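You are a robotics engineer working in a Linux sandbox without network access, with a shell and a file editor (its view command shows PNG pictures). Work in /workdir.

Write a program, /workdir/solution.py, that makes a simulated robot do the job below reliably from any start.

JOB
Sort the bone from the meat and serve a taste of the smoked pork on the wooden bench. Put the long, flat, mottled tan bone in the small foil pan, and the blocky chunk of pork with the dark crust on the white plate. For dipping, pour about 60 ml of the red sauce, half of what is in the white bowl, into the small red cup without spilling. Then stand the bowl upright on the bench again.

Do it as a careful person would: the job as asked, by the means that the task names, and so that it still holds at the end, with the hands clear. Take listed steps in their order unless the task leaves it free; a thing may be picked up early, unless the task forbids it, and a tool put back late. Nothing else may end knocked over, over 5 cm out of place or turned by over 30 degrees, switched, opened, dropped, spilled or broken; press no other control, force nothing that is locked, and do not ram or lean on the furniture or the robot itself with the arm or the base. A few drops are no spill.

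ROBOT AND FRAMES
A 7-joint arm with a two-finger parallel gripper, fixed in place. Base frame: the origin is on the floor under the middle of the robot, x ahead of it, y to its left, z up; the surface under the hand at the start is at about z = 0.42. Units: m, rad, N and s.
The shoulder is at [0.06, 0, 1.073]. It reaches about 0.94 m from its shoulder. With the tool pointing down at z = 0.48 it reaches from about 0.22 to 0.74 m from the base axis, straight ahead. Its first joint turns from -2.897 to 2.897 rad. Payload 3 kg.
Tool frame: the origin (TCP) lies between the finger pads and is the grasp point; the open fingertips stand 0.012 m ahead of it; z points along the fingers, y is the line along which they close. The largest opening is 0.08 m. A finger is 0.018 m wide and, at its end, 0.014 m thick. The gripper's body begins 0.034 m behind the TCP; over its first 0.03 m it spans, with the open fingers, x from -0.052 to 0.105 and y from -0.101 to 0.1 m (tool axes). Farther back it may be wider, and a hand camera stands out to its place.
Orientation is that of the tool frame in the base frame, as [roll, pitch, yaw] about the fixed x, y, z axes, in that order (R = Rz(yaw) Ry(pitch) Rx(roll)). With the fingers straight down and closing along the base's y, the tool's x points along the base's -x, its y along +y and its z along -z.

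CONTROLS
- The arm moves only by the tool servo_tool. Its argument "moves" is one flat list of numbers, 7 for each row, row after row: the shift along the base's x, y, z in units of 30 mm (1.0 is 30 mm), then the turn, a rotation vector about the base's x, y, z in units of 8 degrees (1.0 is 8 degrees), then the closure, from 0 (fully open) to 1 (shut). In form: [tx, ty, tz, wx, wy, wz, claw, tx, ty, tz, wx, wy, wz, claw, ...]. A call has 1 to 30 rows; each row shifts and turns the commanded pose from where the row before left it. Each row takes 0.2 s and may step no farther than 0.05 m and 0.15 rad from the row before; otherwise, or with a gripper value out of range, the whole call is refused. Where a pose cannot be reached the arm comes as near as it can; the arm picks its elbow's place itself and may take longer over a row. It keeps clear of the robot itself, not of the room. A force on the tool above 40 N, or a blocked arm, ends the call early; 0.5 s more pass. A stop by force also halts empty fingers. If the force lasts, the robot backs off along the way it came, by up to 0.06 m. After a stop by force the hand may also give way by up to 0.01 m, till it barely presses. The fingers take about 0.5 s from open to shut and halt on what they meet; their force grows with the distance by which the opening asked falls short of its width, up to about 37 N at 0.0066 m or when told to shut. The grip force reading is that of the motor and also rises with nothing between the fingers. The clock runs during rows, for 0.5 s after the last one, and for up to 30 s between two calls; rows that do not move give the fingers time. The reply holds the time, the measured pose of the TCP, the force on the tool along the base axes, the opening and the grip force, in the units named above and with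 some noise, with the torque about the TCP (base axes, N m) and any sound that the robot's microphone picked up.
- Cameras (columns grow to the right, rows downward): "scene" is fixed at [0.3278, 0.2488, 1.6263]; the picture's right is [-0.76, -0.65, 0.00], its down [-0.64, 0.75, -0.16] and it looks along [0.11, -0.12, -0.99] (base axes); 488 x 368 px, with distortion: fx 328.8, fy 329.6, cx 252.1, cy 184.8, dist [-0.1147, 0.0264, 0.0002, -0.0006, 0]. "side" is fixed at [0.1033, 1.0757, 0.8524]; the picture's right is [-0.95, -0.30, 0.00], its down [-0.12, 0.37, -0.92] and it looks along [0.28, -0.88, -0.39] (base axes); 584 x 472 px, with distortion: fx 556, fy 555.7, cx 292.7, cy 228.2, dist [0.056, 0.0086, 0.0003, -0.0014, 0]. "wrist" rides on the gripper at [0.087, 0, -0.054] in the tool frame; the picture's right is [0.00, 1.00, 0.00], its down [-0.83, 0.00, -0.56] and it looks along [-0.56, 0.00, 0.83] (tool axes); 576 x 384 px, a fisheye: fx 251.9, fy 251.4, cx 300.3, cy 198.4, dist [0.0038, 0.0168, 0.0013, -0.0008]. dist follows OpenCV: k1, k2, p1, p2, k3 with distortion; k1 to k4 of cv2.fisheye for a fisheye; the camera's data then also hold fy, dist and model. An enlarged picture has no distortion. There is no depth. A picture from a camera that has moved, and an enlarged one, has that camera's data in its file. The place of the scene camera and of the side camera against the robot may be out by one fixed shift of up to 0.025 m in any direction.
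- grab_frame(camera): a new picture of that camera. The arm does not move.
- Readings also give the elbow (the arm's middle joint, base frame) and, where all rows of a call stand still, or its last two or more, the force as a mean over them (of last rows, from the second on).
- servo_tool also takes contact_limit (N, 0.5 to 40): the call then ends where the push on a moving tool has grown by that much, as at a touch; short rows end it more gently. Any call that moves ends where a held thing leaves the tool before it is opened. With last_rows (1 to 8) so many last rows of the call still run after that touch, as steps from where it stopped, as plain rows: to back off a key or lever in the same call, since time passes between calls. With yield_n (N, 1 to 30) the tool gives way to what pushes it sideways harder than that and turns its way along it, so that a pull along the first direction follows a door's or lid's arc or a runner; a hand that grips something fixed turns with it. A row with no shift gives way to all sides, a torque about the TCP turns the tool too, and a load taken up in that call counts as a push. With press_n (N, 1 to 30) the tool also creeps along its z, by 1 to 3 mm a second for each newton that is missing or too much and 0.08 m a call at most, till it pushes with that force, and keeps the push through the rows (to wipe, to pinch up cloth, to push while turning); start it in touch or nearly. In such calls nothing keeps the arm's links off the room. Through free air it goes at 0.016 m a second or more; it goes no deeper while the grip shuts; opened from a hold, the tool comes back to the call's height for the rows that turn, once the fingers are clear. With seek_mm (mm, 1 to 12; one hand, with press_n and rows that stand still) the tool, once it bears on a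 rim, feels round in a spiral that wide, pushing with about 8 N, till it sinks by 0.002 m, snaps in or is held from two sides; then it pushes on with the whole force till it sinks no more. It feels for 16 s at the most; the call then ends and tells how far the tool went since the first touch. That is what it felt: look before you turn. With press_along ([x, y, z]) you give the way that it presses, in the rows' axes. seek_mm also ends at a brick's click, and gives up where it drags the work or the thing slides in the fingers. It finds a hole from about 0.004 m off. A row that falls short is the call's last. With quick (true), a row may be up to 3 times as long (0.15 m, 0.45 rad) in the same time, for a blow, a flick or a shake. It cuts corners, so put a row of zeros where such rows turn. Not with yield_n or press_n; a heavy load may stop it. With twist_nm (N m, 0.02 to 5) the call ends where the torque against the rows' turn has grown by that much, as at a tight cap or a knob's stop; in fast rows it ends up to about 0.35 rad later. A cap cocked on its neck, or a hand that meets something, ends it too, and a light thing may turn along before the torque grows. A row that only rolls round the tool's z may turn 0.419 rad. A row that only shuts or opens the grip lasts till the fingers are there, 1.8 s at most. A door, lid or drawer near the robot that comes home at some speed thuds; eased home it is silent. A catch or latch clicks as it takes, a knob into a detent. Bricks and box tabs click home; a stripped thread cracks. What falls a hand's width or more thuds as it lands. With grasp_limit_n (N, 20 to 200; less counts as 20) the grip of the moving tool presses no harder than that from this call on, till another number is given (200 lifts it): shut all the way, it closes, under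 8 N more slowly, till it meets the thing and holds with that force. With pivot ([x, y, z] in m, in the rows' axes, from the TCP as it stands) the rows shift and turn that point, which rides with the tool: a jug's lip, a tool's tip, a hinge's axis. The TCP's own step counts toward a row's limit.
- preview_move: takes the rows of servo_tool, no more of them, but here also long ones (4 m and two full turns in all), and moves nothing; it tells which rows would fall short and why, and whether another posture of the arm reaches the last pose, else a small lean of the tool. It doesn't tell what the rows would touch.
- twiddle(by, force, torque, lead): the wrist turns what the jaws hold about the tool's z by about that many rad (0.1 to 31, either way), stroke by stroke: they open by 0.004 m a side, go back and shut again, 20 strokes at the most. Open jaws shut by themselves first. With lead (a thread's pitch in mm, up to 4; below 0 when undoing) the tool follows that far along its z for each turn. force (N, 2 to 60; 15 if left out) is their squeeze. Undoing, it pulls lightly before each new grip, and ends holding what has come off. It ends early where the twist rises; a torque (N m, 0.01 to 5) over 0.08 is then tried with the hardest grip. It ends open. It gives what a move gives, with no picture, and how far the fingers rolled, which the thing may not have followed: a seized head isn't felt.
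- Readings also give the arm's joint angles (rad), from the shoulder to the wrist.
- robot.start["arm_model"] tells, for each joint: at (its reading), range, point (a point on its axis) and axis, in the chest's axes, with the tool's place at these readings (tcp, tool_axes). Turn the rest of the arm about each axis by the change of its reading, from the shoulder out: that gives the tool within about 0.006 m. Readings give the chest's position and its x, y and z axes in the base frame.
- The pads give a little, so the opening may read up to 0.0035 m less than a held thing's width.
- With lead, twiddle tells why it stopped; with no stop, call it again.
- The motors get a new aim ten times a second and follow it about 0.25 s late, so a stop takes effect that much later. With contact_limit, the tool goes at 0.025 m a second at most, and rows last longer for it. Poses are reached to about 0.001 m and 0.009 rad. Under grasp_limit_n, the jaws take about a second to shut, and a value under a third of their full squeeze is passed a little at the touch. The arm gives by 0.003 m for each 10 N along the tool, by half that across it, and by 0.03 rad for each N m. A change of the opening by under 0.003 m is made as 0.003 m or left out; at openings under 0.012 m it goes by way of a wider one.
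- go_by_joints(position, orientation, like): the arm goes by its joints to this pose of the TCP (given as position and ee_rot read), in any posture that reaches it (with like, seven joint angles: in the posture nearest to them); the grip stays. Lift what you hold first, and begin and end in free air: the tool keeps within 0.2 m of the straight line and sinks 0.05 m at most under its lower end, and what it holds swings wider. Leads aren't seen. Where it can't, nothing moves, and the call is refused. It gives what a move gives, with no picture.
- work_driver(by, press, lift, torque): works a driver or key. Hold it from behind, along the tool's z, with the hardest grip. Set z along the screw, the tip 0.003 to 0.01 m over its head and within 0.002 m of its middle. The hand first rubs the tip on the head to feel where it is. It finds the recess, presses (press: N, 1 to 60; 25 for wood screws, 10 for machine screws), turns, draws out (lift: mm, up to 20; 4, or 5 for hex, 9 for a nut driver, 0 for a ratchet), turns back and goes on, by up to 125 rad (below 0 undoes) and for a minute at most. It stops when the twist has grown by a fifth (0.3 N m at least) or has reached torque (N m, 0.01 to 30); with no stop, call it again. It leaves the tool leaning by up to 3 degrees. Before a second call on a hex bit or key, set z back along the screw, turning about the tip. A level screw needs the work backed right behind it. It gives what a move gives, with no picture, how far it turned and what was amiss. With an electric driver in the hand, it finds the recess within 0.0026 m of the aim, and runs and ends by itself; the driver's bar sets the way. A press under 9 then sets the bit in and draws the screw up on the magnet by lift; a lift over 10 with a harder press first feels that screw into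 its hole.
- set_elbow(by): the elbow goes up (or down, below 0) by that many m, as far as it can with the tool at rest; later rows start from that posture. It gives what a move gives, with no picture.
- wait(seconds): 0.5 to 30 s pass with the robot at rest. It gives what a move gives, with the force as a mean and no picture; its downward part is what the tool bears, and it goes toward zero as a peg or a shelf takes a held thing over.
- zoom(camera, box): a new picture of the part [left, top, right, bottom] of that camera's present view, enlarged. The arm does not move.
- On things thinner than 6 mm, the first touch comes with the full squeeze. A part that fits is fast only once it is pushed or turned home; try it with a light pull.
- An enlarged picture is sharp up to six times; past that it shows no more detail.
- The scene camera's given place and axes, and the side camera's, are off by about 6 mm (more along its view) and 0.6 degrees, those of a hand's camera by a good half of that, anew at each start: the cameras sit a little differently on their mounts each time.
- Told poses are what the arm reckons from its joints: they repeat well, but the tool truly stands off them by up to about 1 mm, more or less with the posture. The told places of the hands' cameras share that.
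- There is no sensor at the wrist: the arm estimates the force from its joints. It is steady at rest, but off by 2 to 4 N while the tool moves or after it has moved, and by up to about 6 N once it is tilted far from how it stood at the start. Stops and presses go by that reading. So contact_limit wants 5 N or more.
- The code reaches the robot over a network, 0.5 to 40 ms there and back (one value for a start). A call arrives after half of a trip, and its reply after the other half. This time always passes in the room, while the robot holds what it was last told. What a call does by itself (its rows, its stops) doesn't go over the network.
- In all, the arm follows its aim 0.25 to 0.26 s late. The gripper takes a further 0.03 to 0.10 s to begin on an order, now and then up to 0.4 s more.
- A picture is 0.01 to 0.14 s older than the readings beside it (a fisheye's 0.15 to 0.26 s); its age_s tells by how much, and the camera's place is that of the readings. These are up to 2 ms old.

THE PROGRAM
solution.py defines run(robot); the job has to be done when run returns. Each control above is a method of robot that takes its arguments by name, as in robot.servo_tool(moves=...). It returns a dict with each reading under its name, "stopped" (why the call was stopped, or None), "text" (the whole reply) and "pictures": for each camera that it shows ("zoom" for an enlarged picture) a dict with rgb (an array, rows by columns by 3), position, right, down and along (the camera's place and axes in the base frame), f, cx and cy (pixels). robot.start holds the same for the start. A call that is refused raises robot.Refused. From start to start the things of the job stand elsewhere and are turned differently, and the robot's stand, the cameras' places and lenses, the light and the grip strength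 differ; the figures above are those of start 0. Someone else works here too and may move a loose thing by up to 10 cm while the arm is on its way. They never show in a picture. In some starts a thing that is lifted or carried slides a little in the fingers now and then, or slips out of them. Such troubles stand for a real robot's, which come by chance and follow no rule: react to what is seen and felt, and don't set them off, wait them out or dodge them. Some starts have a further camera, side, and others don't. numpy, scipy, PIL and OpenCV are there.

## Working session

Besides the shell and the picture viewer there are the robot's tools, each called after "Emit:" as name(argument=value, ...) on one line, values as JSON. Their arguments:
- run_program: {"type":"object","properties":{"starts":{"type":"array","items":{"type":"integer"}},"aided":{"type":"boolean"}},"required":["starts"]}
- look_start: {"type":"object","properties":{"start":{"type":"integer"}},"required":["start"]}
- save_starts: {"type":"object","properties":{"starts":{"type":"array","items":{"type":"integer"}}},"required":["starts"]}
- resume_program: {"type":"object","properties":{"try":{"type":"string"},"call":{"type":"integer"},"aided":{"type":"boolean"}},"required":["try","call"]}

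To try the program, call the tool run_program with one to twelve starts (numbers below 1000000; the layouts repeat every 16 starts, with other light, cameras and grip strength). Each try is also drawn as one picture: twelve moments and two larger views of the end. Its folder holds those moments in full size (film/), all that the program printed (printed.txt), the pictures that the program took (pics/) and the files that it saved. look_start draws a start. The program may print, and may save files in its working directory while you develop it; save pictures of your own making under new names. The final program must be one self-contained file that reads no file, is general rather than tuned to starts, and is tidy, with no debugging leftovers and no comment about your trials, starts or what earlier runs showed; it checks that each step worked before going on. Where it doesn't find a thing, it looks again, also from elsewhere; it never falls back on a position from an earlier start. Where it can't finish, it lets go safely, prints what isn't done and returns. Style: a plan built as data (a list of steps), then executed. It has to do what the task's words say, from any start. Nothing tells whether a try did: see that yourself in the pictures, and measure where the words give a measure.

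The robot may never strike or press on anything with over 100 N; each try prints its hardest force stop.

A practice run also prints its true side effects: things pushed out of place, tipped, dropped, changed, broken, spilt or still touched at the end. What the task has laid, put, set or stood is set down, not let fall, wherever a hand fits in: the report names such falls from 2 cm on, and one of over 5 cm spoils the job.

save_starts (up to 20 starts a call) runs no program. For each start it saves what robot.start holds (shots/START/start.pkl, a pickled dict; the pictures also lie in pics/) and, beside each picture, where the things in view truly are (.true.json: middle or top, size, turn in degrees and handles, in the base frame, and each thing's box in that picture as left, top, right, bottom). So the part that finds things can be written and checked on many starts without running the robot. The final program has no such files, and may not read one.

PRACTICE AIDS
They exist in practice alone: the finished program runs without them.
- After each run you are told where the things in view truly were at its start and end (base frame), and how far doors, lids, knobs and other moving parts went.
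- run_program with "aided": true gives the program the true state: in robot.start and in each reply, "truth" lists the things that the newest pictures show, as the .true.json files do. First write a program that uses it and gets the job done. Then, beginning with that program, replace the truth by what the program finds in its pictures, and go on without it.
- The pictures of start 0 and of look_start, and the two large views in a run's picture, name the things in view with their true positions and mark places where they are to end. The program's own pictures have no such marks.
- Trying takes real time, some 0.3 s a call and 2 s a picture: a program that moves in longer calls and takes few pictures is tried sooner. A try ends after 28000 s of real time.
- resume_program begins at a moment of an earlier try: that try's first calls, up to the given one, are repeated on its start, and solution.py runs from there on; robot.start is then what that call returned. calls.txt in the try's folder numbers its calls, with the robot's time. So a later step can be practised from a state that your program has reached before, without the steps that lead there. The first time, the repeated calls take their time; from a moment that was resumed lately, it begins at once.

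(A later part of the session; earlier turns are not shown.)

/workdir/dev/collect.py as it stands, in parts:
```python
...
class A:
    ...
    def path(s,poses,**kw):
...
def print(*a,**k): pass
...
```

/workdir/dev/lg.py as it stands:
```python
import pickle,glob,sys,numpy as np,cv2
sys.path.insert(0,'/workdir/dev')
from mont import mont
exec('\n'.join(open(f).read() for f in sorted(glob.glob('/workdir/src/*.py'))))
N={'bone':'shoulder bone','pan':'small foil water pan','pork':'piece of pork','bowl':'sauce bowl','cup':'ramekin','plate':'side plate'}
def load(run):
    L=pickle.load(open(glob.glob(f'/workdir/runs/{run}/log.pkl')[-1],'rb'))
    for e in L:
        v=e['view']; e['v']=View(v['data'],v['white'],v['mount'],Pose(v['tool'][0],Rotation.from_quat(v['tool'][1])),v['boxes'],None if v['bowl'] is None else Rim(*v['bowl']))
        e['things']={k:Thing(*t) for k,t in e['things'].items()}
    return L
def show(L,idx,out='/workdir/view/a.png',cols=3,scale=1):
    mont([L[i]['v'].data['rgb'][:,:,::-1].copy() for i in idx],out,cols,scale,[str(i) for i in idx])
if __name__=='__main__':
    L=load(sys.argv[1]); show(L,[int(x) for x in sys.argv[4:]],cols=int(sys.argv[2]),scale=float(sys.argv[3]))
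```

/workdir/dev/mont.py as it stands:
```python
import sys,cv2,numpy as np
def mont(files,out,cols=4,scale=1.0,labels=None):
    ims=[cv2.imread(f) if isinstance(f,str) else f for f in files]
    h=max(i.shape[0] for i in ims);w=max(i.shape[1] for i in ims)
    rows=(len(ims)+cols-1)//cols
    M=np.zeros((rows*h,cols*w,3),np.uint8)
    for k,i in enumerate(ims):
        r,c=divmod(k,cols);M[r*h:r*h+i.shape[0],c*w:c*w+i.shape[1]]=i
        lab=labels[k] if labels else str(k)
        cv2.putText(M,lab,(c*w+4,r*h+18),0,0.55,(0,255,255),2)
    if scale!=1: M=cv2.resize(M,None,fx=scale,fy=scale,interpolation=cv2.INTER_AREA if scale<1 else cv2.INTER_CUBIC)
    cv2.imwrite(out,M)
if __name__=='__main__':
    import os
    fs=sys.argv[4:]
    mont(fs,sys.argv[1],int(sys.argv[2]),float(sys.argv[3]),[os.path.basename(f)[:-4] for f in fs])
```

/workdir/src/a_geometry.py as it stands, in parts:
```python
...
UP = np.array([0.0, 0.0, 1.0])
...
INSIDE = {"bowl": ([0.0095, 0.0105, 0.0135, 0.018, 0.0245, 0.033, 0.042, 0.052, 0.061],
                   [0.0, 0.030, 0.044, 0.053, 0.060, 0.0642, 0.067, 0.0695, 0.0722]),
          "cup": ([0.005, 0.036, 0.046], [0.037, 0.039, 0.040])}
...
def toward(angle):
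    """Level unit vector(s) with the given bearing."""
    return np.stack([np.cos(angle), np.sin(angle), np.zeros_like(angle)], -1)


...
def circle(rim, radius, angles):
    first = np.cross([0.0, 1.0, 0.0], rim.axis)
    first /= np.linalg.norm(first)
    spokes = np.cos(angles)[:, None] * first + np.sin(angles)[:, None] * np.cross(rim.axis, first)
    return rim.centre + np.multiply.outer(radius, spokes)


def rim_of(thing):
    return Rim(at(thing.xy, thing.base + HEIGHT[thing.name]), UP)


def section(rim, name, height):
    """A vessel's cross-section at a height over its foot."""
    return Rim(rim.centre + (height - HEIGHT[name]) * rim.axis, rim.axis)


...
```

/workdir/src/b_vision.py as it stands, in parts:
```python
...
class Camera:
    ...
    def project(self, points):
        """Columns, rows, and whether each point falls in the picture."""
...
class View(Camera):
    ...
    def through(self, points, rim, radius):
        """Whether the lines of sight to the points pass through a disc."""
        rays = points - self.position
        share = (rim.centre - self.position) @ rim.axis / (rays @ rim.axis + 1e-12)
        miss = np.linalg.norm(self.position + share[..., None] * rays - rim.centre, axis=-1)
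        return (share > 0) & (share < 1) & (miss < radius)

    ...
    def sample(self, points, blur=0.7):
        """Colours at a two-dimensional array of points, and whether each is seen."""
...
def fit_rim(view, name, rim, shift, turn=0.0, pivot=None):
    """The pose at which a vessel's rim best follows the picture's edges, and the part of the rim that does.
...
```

View /workdir/view/a.png

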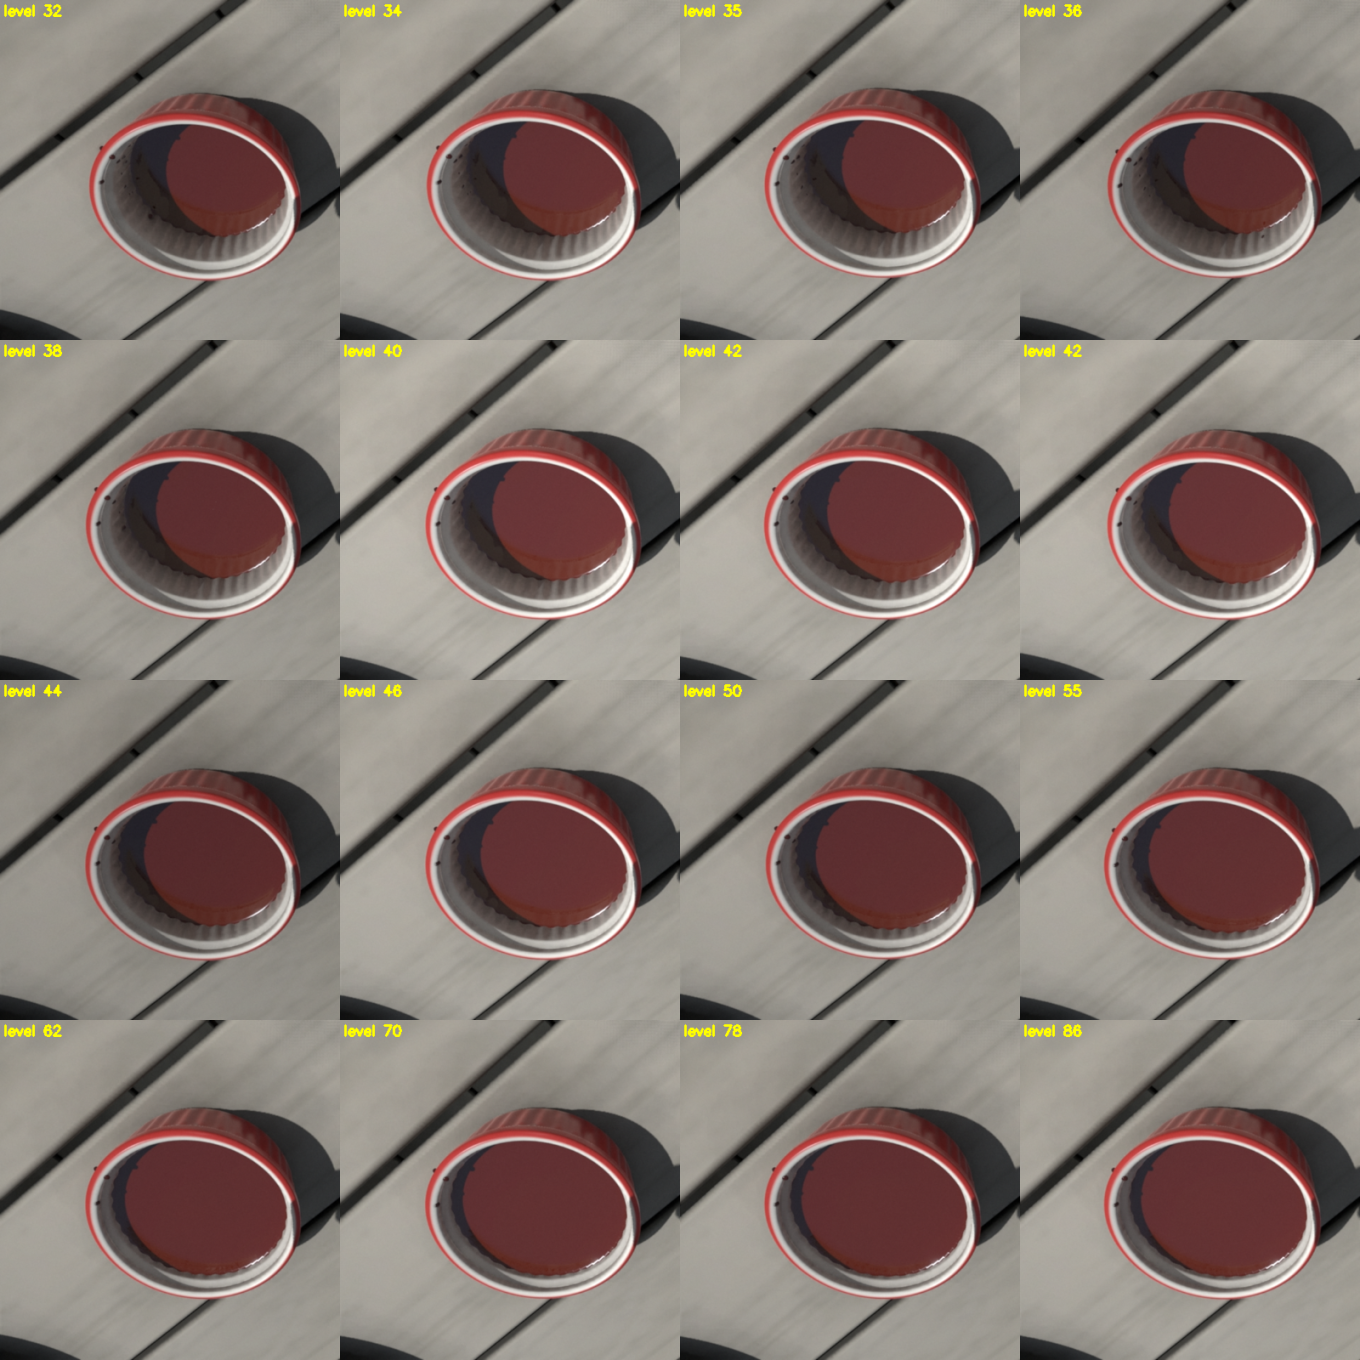

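```bash
cd /workdir && cat > /tmp/t.py <<'E'
import sys;sys.path.insert(0,'dev')
from lg import *
L=load('008_start18')
cups=[26, 35, 44, 53, 62, 71, 80, 89, 98, 107, 116, 125, 134, 143, 152, 161]
ims=[]
for i in cups:
    v=L[i]['v']; rim,q=fit_rim(v,'cup',rim_of(L[i]['things']['cup']),[.002,.002,.005])
    lv=np.arange(.046,0,-.0002); an=np.linspace(-2.2,2.2,330); u=rim.centre-v.position; b=np.arctan2(u[1],u[0])
    P=rim.centre+(lv[:,None,None]-.046)*UP+np.interp(lv,*INSIDE['cup'])[:,None,None]*toward(an+b)[None]
    c,r,_=v.project(P); im=cv2.remap(v.data['rgb'][:,:,::-1],c.astype('f'),r.astype('f'),cv2.INTER_LINEAR)
    im=((im/255.)**.6*255).astype('uint8')
    for z in range(0,46,5): im[min(int((.046-z/1e3)/.0002),229),:12]=(0,255,0)
    ims.append(im)
mont(ims,'view/a.png',4,1.1,[L[i]['step'] for i in cups])
E
python3 /tmp/t.py
```

```text
(no output)
```

View /workdir/view/a.png

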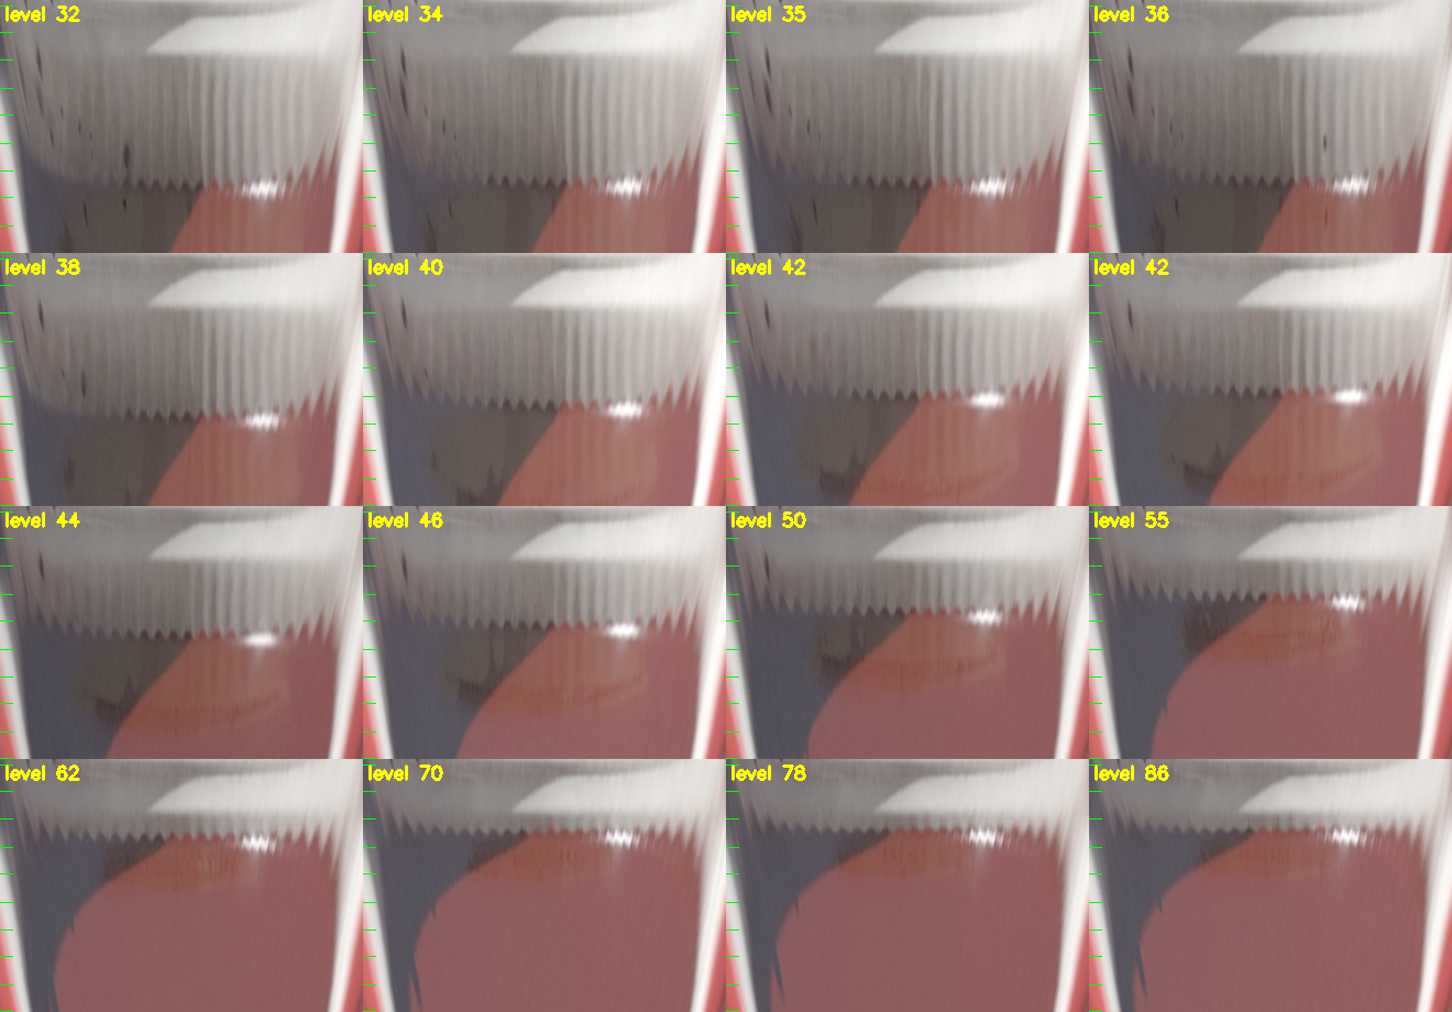

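```bash
cd /workdir && cat > /tmp/t.py <<'E'
import sys;sys.path.insert(0,'dev')
from lg import *
L=load('008_start18')
def fit(v,rim,name,levels,radii,half=1.5,absd=False,blur=1.0):
    u=rim.centre-v.position; b=np.arctan2(u[1],u[0]); an=np.linspace(-half,half,240)+b
    best=[]
    for r in radii:
        P=np.array([circle(section(rim,name,z),r,an) for z in levels]); Q=np.array([circle(section(rim,name,z),r+.0012,an) for z in levels])
        P=np.array([circle(section(rim,name,z),r-.0012,an) for z in levels])
        (c,s),(d,s2)=v.sample(P,blur),v.sample(Q,blur); s&=s2&v.through(Q,rim,INSIDE[name][1][-1]+.001)
        g=d[...,2]-c[...,2]-(d[...,0]-c[...,0]); g=np.clip(abs(g) if absd else g,-.6,.6)
        sc=(g*s).sum(1)/np.maximum(s.sum(1),50); k=np.argmax(sc); best.append((sc[k],levels[k],r))
    return best
if __name__=='__main__':
  cups=[5,7,9,26, 35, 44, 53, 62, 71, 80, 89, 98, 107, 116, 125, 134, 143, 152, 161]
  for i in cups:
    v=L[i]['v']; rim,q=fit_rim(v,'cup',rim_of(L[i]['things']['cup']),[.002,.002,.005])
    B=fit(v,rim,'cup',np.arange(0,.012 if i<10 else .036,.0002),np.arange(.036,.042,.0002),absd=i<10)
    print(i,L[i]['step'],np.round(np.array(max(B))*[1,1e3,1e3],2),'at r=39:',np.round(np.array(B[15])*[1,1e3,1e3],2))
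E
cp /tmp/t.py dev/lev.py; python3 /tmp/t.py;  grep -v '^   #' runs/008_start18/log.txt | grep -B1 -E 'TILT' | grep -o -E '(TILT.*|tilt [0-9.]+|, [0-9]+\)$)' | paste - - -
```

```text
5 calibrate() [ 0.23  8.8  38.  ] at r=39: [ 0.22  6.6  39.  ]
7 calibrate() [ 0.23  8.   38.4 ] at r=39: [ 0.23  6.8  39.  ]
9 calibrate() [ 0.13  4.8  40.2 ] at r=39: [ 0.13  7.4  39.  ]
26 level 32 [ 0.41 14.8  36.  ] at r=39: [ 0.38 35.8  39.  ]
35 level 34 [ 0.4 15.4 36. ] at r=39: [ 0.38 35.6  39.  ]
44 level 35 [ 0.4 15.4 36. ] at r=39: [ 0.38 35.8  39.  ]
53 level 36 [ 0.41 15.6  36.  ] at r=39: [ 0.39 35.8  39.  ]
62 level 38 [ 0.42 19.4  36.  ] at r=39: [ 0.4 35.8 39. ]
71 level 40 [ 0.42 21.2  36.2 ] at r=39: [ 0.4 35.8 39. ]
80 level 42 [ 0.43 23.4  36.  ] at r=39: [ 0.41 35.8  39.  ]
89 level 42 [ 0.44 23.8  36.2 ] at r=39: [ 0.41 35.8  39.  ]
98 level 44 [ 0.45 26.   36.  ] at r=39: [ 0.42 35.8  39.  ]
107 level 46 [ 0.46 28.   36.  ] at r=39: [ 0.43 35.6  39.  ]
116 level 50 [ 0.48 30.6  36.  ] at r=39: [ 0.44 35.6  39.  ]
125 level 55 [ 0.52 32.   36.8 ] at r=39: [ 0.47 28.4  39.  ]
134 level 62 [ 0.53 33.   37.6 ] at r=39: [ 0.52 30.8  39.  ]
143 level 70 [ 0.54 33.   38.2 ] at r=39: [ 0.54 31.6  39.  ]
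152 level 78 [ 0.54 32.6  38.6 ] at r=39: [ 0.54 32.   39.  ]
161 level 86 [ 0.54 32.6  38.6 ] at r=39: [ 0.54 32.   39.  ]
tilt 34.6	, 35)	TILT 32 34.642882493261645
tilt 34.8	, 35)	TILT 34 34.05888215308941
tilt 33.6	, 34)	TILT 35 34.85343357980138
tilt 34.9	, 35)	TILT 36 35.89428453388269
tilt 38.5	, 39)	TILT 38 38.49311057727779
tilt 40.5	, 41)	TILT 40 40.45049313637996
tilt 41.4	, 42)	TILT 42 42.04801304097316
tilt 41.9	, 43)	TILT 42 41.819370139095874
tilt 44.2	, 45)	TILT 44 44.151651406917026
tilt 46.3	, 47)	TILT 46 46.29431460512203
tilt 50.1	, 51)	TILT 50 50.114732984426176
tilt 54.6	, 56)	TILT 55 55.12592719397191
tilt 63.5	, 64)	TILT 62 63.47030085402202
tilt 70.7	, 71)	TILT 70 70.65544267278278
tilt 78.0	, 79)	TILT 78 78.0137135368147
tilt 85.7	, 86)	TILT 86 85.6897980524298
```

```bash
cd /workdir && cat src/a_geometry.py && cat src/b_vision.py
```

```text
"""Puts the bone in the foil pan and the pork on the plate, then pours a measure of sauce into the cup.

The job is the list PLAN at the end of the file. Things are found with the wrist camera by matching
their shapes and colours in pictures laid flat on the bench. Units are m, rad and ml.
"""
from collections import namedtuple
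from itertools import product

import cv2
import numpy as np
from scipy.spatial.transform import Rotation

Pose = namedtuple("Pose", "p R")
Thing = namedtuple("Thing", "name xy yaw base score")
Rim = namedtuple("Rim", "centre axis")
Load = namedtuple("Load", "name grip home gap")  # grip: its pose in the tool frame; home: where it was taken from

UP = np.array([0.0, 0.0, 1.0])
BENCH = 0.42
SHOULDER = np.array([0.06, 0.0, 1.073])
OPEN = 0.08
PINCH = 0.04  # the opening with which the fingers straddle the bowl's wall
RELEASE = 0.014  # how much wider the fingers go to let go in a dish
PEEK = 0.035  # how far the bowl is drawn back so that the camera sees the cup
BRISK, GENTLE = (0.045, 0.135), (0.025, 0.08)  # largest shift and turn in a row
FINGERTIP = 0.012
OVERHEAD = 0.502  # a height that clears everything on the bench

DISH = {"bone": "pan", "pork": "plate"}
MEASURE = 60.0
TRIES = 5
TILT_STEP, DRAIN = np.radians(3), 4.0  # the bowl is tilted step by step, then drains for so many seconds
# The score from which a sighting counts.
SURE = {"pan": 0.18, "plate": 0.2, "bowl": 0.25, "cup": 0.4, "bone": 0.35, "pork": 0.16}
# Places to search the bench from: azimuth in degrees, distance from the shoulder's axis, height.
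SWEEPS = [[(-35, 0.38, 0.72), (0, 0.38, 0.72), (35, 0.38, 0.72)],
          [(55, 0.5, 0.7), (20, 0.55, 0.7), (-20, 0.55, 0.7), (-55, 0.5, 0.7)],
          [(-65, 0.33, 0.78), (-20, 0.33, 0.78), (20, 0.33, 0.78), (65, 0.33, 0.78)]]

RADIUS = {"bowl": 0.075, "cup": 0.045, "plate": 0.1}
HEIGHT = {"bowl": 0.061, "cup": 0.046, "plate": 0.02, "pan": 0.05, "pork": 0.054, "bone": 0.014}
# Height of a dish's surface against the signed distance from its outline.
HOLLOW = {"pan": ([-0.034, -0.011, 0.0], [0.002, 0.05, 0.05]),
          "plate": ([-0.04, -0.02, 0.0], [0.009, 0.013, 0.02])}
# Radius against height over the foot.
INSIDE = {"bowl": ([0.0095, 0.0105, 0.0135, 0.018, 0.0245, 0.033, 0.042, 0.052, 0.061],
                   [0.0, 0.030, 0.044, 0.053, 0.060, 0.0642, 0.067, 0.0695, 0.0722]),
          "cup": ([0.005, 0.036, 0.046], [0.037, 0.039, 0.040])}
BOWL_OUTSIDE = ([0.0, 0.007, 0.0105, 0.016, 0.023, 0.032, 0.042, 0.052, 0.061],
                [0.034, 0.034, 0.045, 0.055, 0.062, 0.0668, 0.070, 0.0725, 0.075])
BOWL_FLARE = np.radians(14)
# Radii of the edges that show on a rim; on the cup, that is where its white meets its red.
RIM_EDGES = {"bowl": [0.075, 0.0722], "cup": [0.0432]}


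class Trouble(Exception):
    """A step did not work out."""


# ---------------------------------------------------------------- geometry

def ramp(x, low, high):
    return np.clip((x - low) / (high - low), 0.0, 1.0)


def wrap(angle, period=2 * np.pi):
    return (angle + period / 2) % period - period / 2


def toward(angle):
    """Level unit vector(s) with the given bearing."""
    return np.stack([np.cos(angle), np.sin(angle), np.zeros_like(angle)], -1)


def at(xy, z):
    return np.array([xy[0], xy[1], z])


def azimuth(p):
    return np.arctan2(p[..., 1] - SHOULDER[1], p[..., 0] - SHOULDER[0])


def extent(p):
    return np.hypot(p[..., 0] - SHOULDER[0], p[..., 1] - SHOULDER[1])


def polar(angle, radius, z):
    return at(SHOULDER + radius * toward(angle), z)


def pointing_down(heading):
    """Fingers down, with the wrist camera looking along the heading."""
    return Rotation.from_rotvec(np.multiply.outer(heading, UP)) * Rotation.from_euler("y", np.pi)


def tipped(bearing, angle):
    """The turn that tips an upright axis toward the bearing."""
    return Rotation.from_rotvec(np.asarray(angle)[..., None] * np.cross(UP, toward(bearing)))


def heading_of(pose):
    across = pose.R.apply([0.0, 1.0, 0.0])
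    return azimuth(pose.p) + wrap(np.arctan2(-across[..., 0], across[..., 1]) - azimuth(pose.p))


def raised(pose, z):
    return Pose(at(pose.p, z), pose.R)


def backed(pose, distance):
    return Pose(pose.p - distance * pose.R.apply(UP), pose.R)


def compose(a, b):
    return Pose(a.p + a.R.apply(b.p), a.R * b.R)


def inverse(pose):
    return Pose(-pose.R.inv().apply(pose.p), pose.R.inv())


def frame(foot, yaw):
    """The pose of an upright thing."""
    return Pose(foot, Rotation.from_rotvec(np.multiply.outer(yaw, UP)))


def carried(pose, points):
    """Points of a frame at each of its poses."""
    return pose.p[..., None, :] + points @ pose.R.inv().as_matrix()


def circle(rim, radius, angles):
    first = np.cross([0.0, 1.0, 0.0], rim.axis)
    first /= np.linalg.norm(first)
    spokes = np.cos(angles)[:, None] * first + np.sin(angles)[:, None] * np.cross(rim.axis, first)
    return rim.centre + np.multiply.outer(radius, spokes)


def rim_of(thing):
    return Rim(at(thing.xy, thing.base + HEIGHT[thing.name]), UP)


def section(rim, name, height):
    """A vessel's cross-section at a height over its foot."""
    return Rim(rim.centre + (height - HEIGHT[name]) * rim.axis, rim.axis)


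def outline(name, x, y, yaw):
    """Signed distance from a thing's outline seen from above. The bone's yaw points to its wide end."""
    if name in RADIUS:
        return np.hypot(x, y) - RADIUS[name]
    u, v = x * np.cos(yaw) + y * np.sin(yaw), y * np.cos(yaw) - x * np.sin(yaw)
    length, width, corner = {"pan": (0.11, 0.08, 0.035), "pork": (0.025, 0.025, 0.004),
                             "bone": (0.067, bone_width(u) / 2, 0.009)}[name]
    du, dv = np.abs(u) - length + corner, np.abs(v) - width + corner
    return np.hypot(np.maximum(du, 0), np.maximum(dv, 0)) + np.minimum(np.maximum(du, dv), 0) - corner


def bone_width(along):
    return np.interp(along, [-0.067, 0.05], [0.020, 0.048])


def distance_from(thing, points):
    return outline(thing.name, points[..., 0] - thing.xy[0], points[..., 1] - thing.xy[1], thing.yaw)


def surface(things, points, margin):
    """Height of the highest thing within the margin of each point."""
    top = np.full(points.shape[:-1], BENCH)
    for thing in things:
        d = distance_from(thing, points)
        height = np.interp(d + margin, *HOLLOW[thing.name]) if thing.name in HOLLOW else HEIGHT[thing.name]
        top = np.maximum(top, np.where(d < margin, thing.base + height, BENCH))
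    return top


def sauce_up_to(name, level):
    """What an upright vessel holds up to a height over its foot."""
    z = np.linspace(INSIDE[name][0][0], max(level, INSIDE[name][0][0]), 100)
    return float(np.mean(np.pi * np.interp(z, *INSIDE[name]) ** 2) * (z[-1] - z[0]) * 1e6)


def bowl_keeps(tilt):
    """What the bowl can hold at a tilt."""
    heights, radii = INSIDE["bowl"]
    z = np.linspace(heights[0], heights[-1], 200)[1:]
    r = np.interp(z, heights, radii)
    chord = np.clip((radii[-1] - (heights[-1] - z) / np.tan(max(tilt, 1e-3))) / r, -1, 1)
    return float(np.mean(r * r * (np.arccos(chord) - chord * np.sqrt(1 - chord ** 2))) * (heights[-1] - heights[0]) * 1e6)


def tilt_keeping(ml):
    tilts = np.radians(np.arange(72.0, 5.0, -1.0))
    return float(np.interp(ml, [bowl_keeps(t) for t in tilts], tilts))


def hand_boxes(opening):
    """The hand as boxes (low corner, high corner) in the tool frame."""
    half = opening / 2
    boxes = [([-0.022, -0.101, -0.1], [0.022, 0.101, -0.034])]
    for low, high in (([-0.009, half, -0.014], [0.009, half + 0.014, 0.012]),
                      ([-0.011, half, -0.034], [0.011, half + 0.026, -0.012])):
        boxes += [(low, high), ([low[0], -high[1], low[2]], [high[0], -low[1], high[2]])]
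    return np.array(boxes)


# ---------------------------------------------------------------- pictures

def log_colour(rgb):
    """Red over green, green over blue and brightness, as logarithms."""
    logs = np.log(rgb.astype(np.float32) + 6)
    return np.stack([logs[..., 0] - logs[..., 1], logs[..., 1] - logs[..., 2], logs.mean(-1)], -1)


def bench_colour(pictures):
    """The colour of the sunlit wood that fills most of the pictures."""
    pixels = np.concatenate([cv2.blur(p["rgb"], (3, 3))[:len(p["rgb"]) * 2 // 3:2, ::2].reshape(-1, 3) for p in pictures])
    colours = log_colour(pixels[pixels.sum(1) > 90])
    light = np.percentile(colours[:, 2], 70)
    return np.append(np.median(colours[np.abs(colours[:, 2] - light) < 0.2, :2], 0), light).astype(np.float32)


class Camera:
    """Projects points. The mount is a correction of the camera's told place, in its own axes."""

    def __init__(self, picture, mount=np.zeros(3)):
        self.data = picture
        self.axes = np.stack([picture["right"], picture["down"], picture["along"]], 1)
        self.position = picture["position"] + self.axes @ mount

    def project(self, points):
        """Columns, rows, and whether each point falls in the picture."""
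        x, y, z = np.moveaxis((points - self.position) @ self.axes, -1, 0)
        off_axis = np.arctan2(np.hypot(x, y), z)
        model, k = self.data.get("model"), self.data.get("dist")
        if model == "fisheye":
            t = off_axis ** 2
            scale = off_axis * (1 + t * (k[0] + t * (k[1] + t * (k[2] + t * k[3])))) / (np.hypot(x, y) + 1e-9)
            a, b, ahead = x * scale, y * scale, off_axis < 1.1
        else:
            a, b, ahead = x / np.maximum(z, 1e-3), y / np.maximum(z, 1e-3), off_axis < (0.85 if model else 1.12)
            if model:
                r = a * a + b * b
                gain = 1 + r * (k[0] + r * (k[1] + r * k[4]))
                a, b = (a * gain + 2 * k[2] * a * b + k[3] * (r + 2 * a * a),
                        b * gain + 2 * k[3] * a * b + k[2] * (r + 2 * b * b))
        column = self.data["cx"] + self.data["f"] * a
        row = self.data["cy"] + self.data.get("fy", self.data["f"]) * b
        rows, columns = self.data["rgb"].shape[:2]
        return column, row, ahead & (column > 1) & (row > 1) & (column < columns - 2) & (row < rows - 2)


class View(Camera):
    """A picture whose colours are measured against the bench's, without the parts that the hand and its load hide."""

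    def __init__(self, picture, white, mount=np.zeros(3), tool=None, boxes=(), bowl=None):
        super().__init__(picture, mount)
        self.white, self.tool, self.boxes, self.bowl = white, tool, boxes, bowl

    def through(self, points, rim, radius):
        """Whether the lines of sight to the points pass through a disc."""
        rays = points - self.position
        share = (rim.centre - self.position) @ rim.axis / (rays @ rim.axis + 1e-12)
        miss = np.linalg.norm(self.position + share[..., None] * rays - rim.centre, axis=-1)
        return (share > 0) & (share < 1) & (miss < radius)

    def clear(self, points):
        """Whether the lines of sight to the points miss the boxes of the tool frame and a held bowl."""
        free = np.ones(points.shape[:-1], bool)
        if self.tool is not None:
            eye = self.tool.R.inv().apply(self.position - self.tool.p)
            inverse = 1 / ((points - self.position) @ self.tool.R.as_matrix() + 1e-12)
            for low, high in self.boxes:
                one, other = (low - 0.002 - eye) * inverse, (high + 0.002 - eye) * inverse
                enter, leave = np.minimum(one, other).max(-1), np.maximum(one, other).min(-1)
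                free &= (enter > leave) | (enter > 1) | (leave < 0)
        if self.bowl is not None:
            for height, radius in zip(*BOWL_OUTSIDE):
                free &= ~self.through(points, section(self.bowl, "bowl", height), radius + 0.002)
        return free

    def sample(self, points, blur=0.7):
        """Colours at a two-dimensional array of points, and whether each is seen."""
        column, row, inside = self.project(points)
        smooth = cv2.GaussianBlur(self.data["rgb"].astype(np.float32), (0, 0), blur)
        colour = log_colour(cv2.remap(smooth, column.astype(np.float32), row.astype(np.float32), cv2.INTER_LINEAR))
        colour -= self.white
        colour[..., :2] -= 0.04 * np.clip(colour[..., 2:], -1, 0)  # shade is bluer than sunlight
        return colour, inside & self.clear(points)

    def pixels(self, length, point):
        return self.data["f"] * length / np.linalg.norm(point - self.position)


def evidence(colour, kind):
    """How well each colour fits a kind of surface, from 0 to 1."""
    a, b, light = np.moveaxis(colour, -1, 0)
    if kind == "red":
        return ramp(a - 1.3 * b, 0.14, 0.28) * ramp(a, 0.05, 0.12)
    if kind == "tan":
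        return ramp(a + b, 0.05, 0.15) * ramp(a - b, 0.11, 0.06)
    if kind == "meat":
        return ramp(a + b, 0.16, 0.3) * ramp(b, 0.02, 0.07) * ramp(a - b, -0.015, 0.025) * ramp(a, 0.6, 0.45)
    if kind == "pork":
        return np.maximum(evidence(colour, "meat"), ramp(light, -0.55, -0.95) * (0.5 + 0.5 * ramp(a - b, 0.04, 0.08)))
    return ramp(a + b, -0.08, -0.2) * ramp(light, -0.9, -0.5)  # foil, which mirrors the sky


class Layer:
    """A view laid flat on a level plane."""

    def __init__(self, view, xs, ys, z):
        self.step = xs[1] - xs[0]
        points = np.stack(np.broadcast_arrays(xs[:, None], ys[None, :], z), -1)
        blur = np.clip(0.5 * view.pixels(self.step, points[len(xs) // 2, len(ys) // 2]), 0.7, 4.0)
        self.colour, seen = view.sample(points, blur)
        self.bearing = np.arctan2(view.position[1] - points[..., 1], view.position[0] - points[..., 0])
        self.seen = cv2.erode(seen.astype(np.uint8), np.ones((3, 3), np.uint8)).astype(np.float32)
        dx, dy = np.gradient(self.colour * np.float32([1.5, 1.5, 1.0]), axis=(0, 1))
        strength = (dx * dx + dy * dy).sum(-1) + 0.04 ** 2
        self.edges = (dx * dx - dy * dy).sum(-1) / strength, 2 * (dx * dy).sum(-1) / strength

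    def total(self, image, kernel):
        return cv2.filter2D((image * self.seen).astype(np.float32), -1, kernel.astype(np.float32),
                            borderType=cv2.BORDER_CONSTANT)

    def band(self, d, low, high):
        return ramp(d, low - self.step / 2, low + self.step / 2) * ramp(d, high + self.step / 2, high - self.step / 2)

    def cover(self, kernel):
        return self.total(1.0, kernel) / kernel.sum()

    def mean(self, image, d, low, high):
        """The image's mean between two distances from an outline, for each place of the outline."""
        kernel = self.band(d, low, high)
        return self.total(image, kernel) / (kernel.sum() * np.maximum(self.cover(kernel), 0.3))

    def facing(self, image, d, low, high):
        """Like the mean, but the side of the outline that faces the camera counts for it and the far side against."""
        kernel = self.band(d, low, high)
        nx, ny = np.array(np.gradient(d, self.step)) * kernel / kernel.sum()
        return self.total(image * np.cos(self.bearing), nx) + self.total(image * np.sin(self.bearing), ny)

    def edge(self, d, inset):
        """How well the picture's edges follow an outline, and the part of the outline that is seen."""
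        kernel = np.exp(-0.5 * ((d + inset) / max(0.6 * self.step, 0.0011)) ** 2)
        nx, ny = np.gradient(d, self.step)
        agree = self.total(self.edges[0], kernel * (nx * nx - ny * ny)) + self.total(self.edges[1], kernel * 2 * nx * ny)
        cover = self.cover(kernel)
        return np.maximum(agree, 0) / (kernel.sum() * np.maximum(cover, 0.4)), cover


def match(name, view, xs, ys, yaws, base):
    """The thing's fit at each yaw and place, from 0 to 1, and how much of it the view would show there."""
    top = Layer(view, xs, ys, base + HEIGHT[name] - {"pork": 0.006, "bone": 0.005}.get(name, 0.0))
    size = {"pan": 0.14, "plate": 0.115, "bowl": 0.08, "bone": 0.09}.get(name, 0.058)
    grid = np.arange(-int(size / top.step), int(size / top.step) + 1) * top.step
    light = top.colour[..., 2]
    kind = evidence(top.colour, {"bone": "tan", "pan": "foil", "pork": "pork"}.get(name, "red"))
    if name == "pork":
        foot = Layer(view, xs, ys, base + 0.002)
        kind = np.minimum(kind, evidence(foot.colour, "pork"))
        top_meat, foot_meat = evidence(top.colour, "meat"), evidence(foot.colour, "meat")
    fits, covers = [], []
    for yaw in yaws:
        d = outline(name, grid[:, None], grid[None, :], yaw)
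        edge, cover = top.edge(d, {"bowl": 0.001, "cup": 0.002}.get(name, 0.0))
        if name == "bowl":
            fit = edge * ramp(top.mean(kind, d, -1, -0.012), 0.04, 0.2)
        elif name == "cup":
            near_wall = top.mean(kind, d, -0.003, 0.006) + top.facing(kind, d, -0.003, 0.006)
            far_lining = top.mean(kind, d, -0.01, -0.005) - top.facing(kind, d, -0.01, -0.005)
            fit = edge * ramp(near_wall - far_lining, 0.0, 0.2)
        elif name == "plate":
            fit = edge * ramp(top.mean(light, d, -0.014, -0.003) - top.mean(light, d, 0.003, 0.014), 0.08, 0.3)
        elif name == "pan":
            fit = edge * ramp(top.mean(kind, d, -0.01, 0.0) - top.mean(kind, d, 0.003, 0.012), 0.05, 0.4)
        elif name == "bone":
            fit = (top.mean(kind, d, -1, 0.0) - top.mean(kind, d, 0.002, 0.016)) * (0.8 + 0.2 * edge)
        else:
            body = top.mean(kind, d, -1, 0.0) - 0.7 * top.mean(kind, d, 0.002, 0.014)
            faces = (foot.facing(foot_meat, d, -0.007, 0.0) - foot.facing(foot_meat, d, 0.0, 0.007)
                     + top.facing(top_meat, d, 0.0, 0.007) - top.facing(top_meat, d, -0.007, 0.0))
            fit = np.maximum(body, 0) * (0.2 + 1.57 * np.maximum(faces, 0)) * (0.8 + 0.4 * edge) * ramp(foot.mean(foot_meat, d, -1, 0.0), 0.02, 0.1)
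        fits.append(fit)
        covers.append(cover)
    return np.array(fits), np.array(covers)


def search(name, views, centre, reach, step, yaws, base):
    """The best place of a thing within the reach (along x and y) of the centre."""
    rim = {"pan": 0.14, "plate": 0.115}.get(name, 0.09)
    pad = int(rim / step)
    xs, ys = (centre[k] + step * np.arange(-int(reach[k] / step) - pad, int(reach[k] / step) + pad + 1) for k in (0, 1))
    total, weights = 0.0, 0.0
    for view in views:
        fit, cover = match(name, view, xs, ys, yaws, base)
        aside = np.hypot(xs[:, None] - view.position[0], ys[None, :] - view.position[1]) / (view.position[2] - base)
        weight = ramp(cover, 0.15, 0.4) * (0.3 + 0.7 * cover) * ramp(aside, 3.0, 1.2)
        total, weights = total + weight * fit, weights + weight
    score = (total / np.maximum(weights, 0.55))[:, pad:-pad, pad:-pad]
    k, i, j = np.unravel_index(np.argmax(score), score.shape)
    return Thing(name, np.array([xs[pad + i], ys[pad + j]]), float(yaws[k]), base, float(score[k, i, j]))


def locate(name, views, centre, reach, base=BENCH):
    """A coarse search and then a fine one."""
    period, count = {"bone": (2 * np.pi, 36), "pan": (np.pi, 30), "pork": (np.pi / 2, 9)}.get(name, (0.0, 1))
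    rough = search(name, views, centre, reach, 0.003 if name == "cup" else 0.004, np.arange(count) * period / count, base)
    yaws = rough.yaw + np.linspace(-1, 1, 11 if period else 1) * period / count
    if name == "bone":
        yaws = np.concatenate([yaws, yaws + np.pi])
    step = 0.001 if len(views) == 1 else 0.002
    return search(name, views, rough.xy, (0.008, 0.008), step, yaws, base)


def fit_rim(view, name, rim, shift, turn=0.0, pivot=None):
    """The pose at which a vessel's rim best follows the picture's edges, and the part of the rim that does.

    The search spreads by the shift along each axis and by the turn about the pivot, and narrows from round to round.
    """
    pivot = rim.centre if pivot is None else pivot
    curves = circle(rim, np.array(RIM_EDGES[name]), np.linspace(0, 2 * np.pi, 120))
    column, row, inside = view.project(curves)
    seen = inside & view.clear(curves)
    if seen.mean() < 0.15:
        return rim, 0.0
    outward = np.arctan2(np.gradient(column, axis=1), -np.gradient(row, axis=1))[seen][:, None]
    random = np.random.default_rng(0)
    mean, spread = np.zeros(6), np.diag(np.append(np.broadcast_to(shift, 3), np.broadcast_to(turn, 3)) ** 2 + 1e-14)
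    for blur in (0.0024, 0.0012, 0.0006, 0.0003):
        sigma = max(view.pixels(blur, rim.centre), 0.8)
        slopes = np.gradient(cv2.GaussianBlur(log_colour(view.data["rgb"]) * np.float32(sigma), (0, 0), sigma), axis=(0, 1))
        for _ in range(5):
            trials = random.multivariate_normal(mean, spread, 400)
            turned = (curves[seen] - pivot) @ Rotation.from_rotvec(-trials[:, 3:]).as_matrix()
            column, row, _ = view.project(pivot + trials[:, None, :3] + turned)
            dy, dx = (cv2.remap(s, column.astype(np.float32), row.astype(np.float32), cv2.INTER_LINEAR) for s in slopes)
            across, along = dx * np.cos(outward) + dy * np.sin(outward), dy * np.cos(outward) - dx * np.sin(outward)
            contrast = across[..., 0] if name == "cup" else np.linalg.norm(across, axis=-1) - np.linalg.norm(along, axis=-1)
            best = np.argsort(-np.sqrt(np.maximum(contrast, 0) + 0.002).mean(1))[:40]
            spread = 0.3 * spread + 0.7 * (trials[best] - mean).T @ (trials[best] - mean) / len(best)
            mean = trials[best].mean(0)
    turned = Rotation.from_rotvec(mean[3:])
    fitted = Rim(pivot + mean[:3] + turned.apply(rim.centre - pivot), turned.apply(rim.axis))
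    return fitted, float(np.mean(contrast[best[0]] > 0.015))


def sauce_in(view, name, rim):
    """The ml in an upright vessel, from the height at which its wall gives way to the sauce; None if that isn't seen."""
    heights, radii = INSIDE[name]
    levels = np.arange(heights[0] + 0.001, heights[-1] - 0.005, 0.0002)
    angles = np.linspace(0, 2 * np.pi, 120)
    wall = np.array([circle(section(rim, name, z), np.interp(z, heights, radii), angles) for z in levels])
    colour, seen = view.sample(wall, max(view.pixels(0.0003, rim.centre), 0.7))
    seen &= view.through(wall, rim, radii[-1] - 0.001)
    pale = colour[..., 2] - (colour[..., 0] - colour[..., 1])
    rise, seen = np.clip(pale[8:] - pale[:-8], -0.6, 0.6), seen[8:] & seen[:-8]
    step = (rise * seen).sum(1) / np.maximum(seen.sum(1), 10)
    return sauce_up_to(name, levels[4 + np.argmax(step)]) if step.max() > 0.2 else None
```

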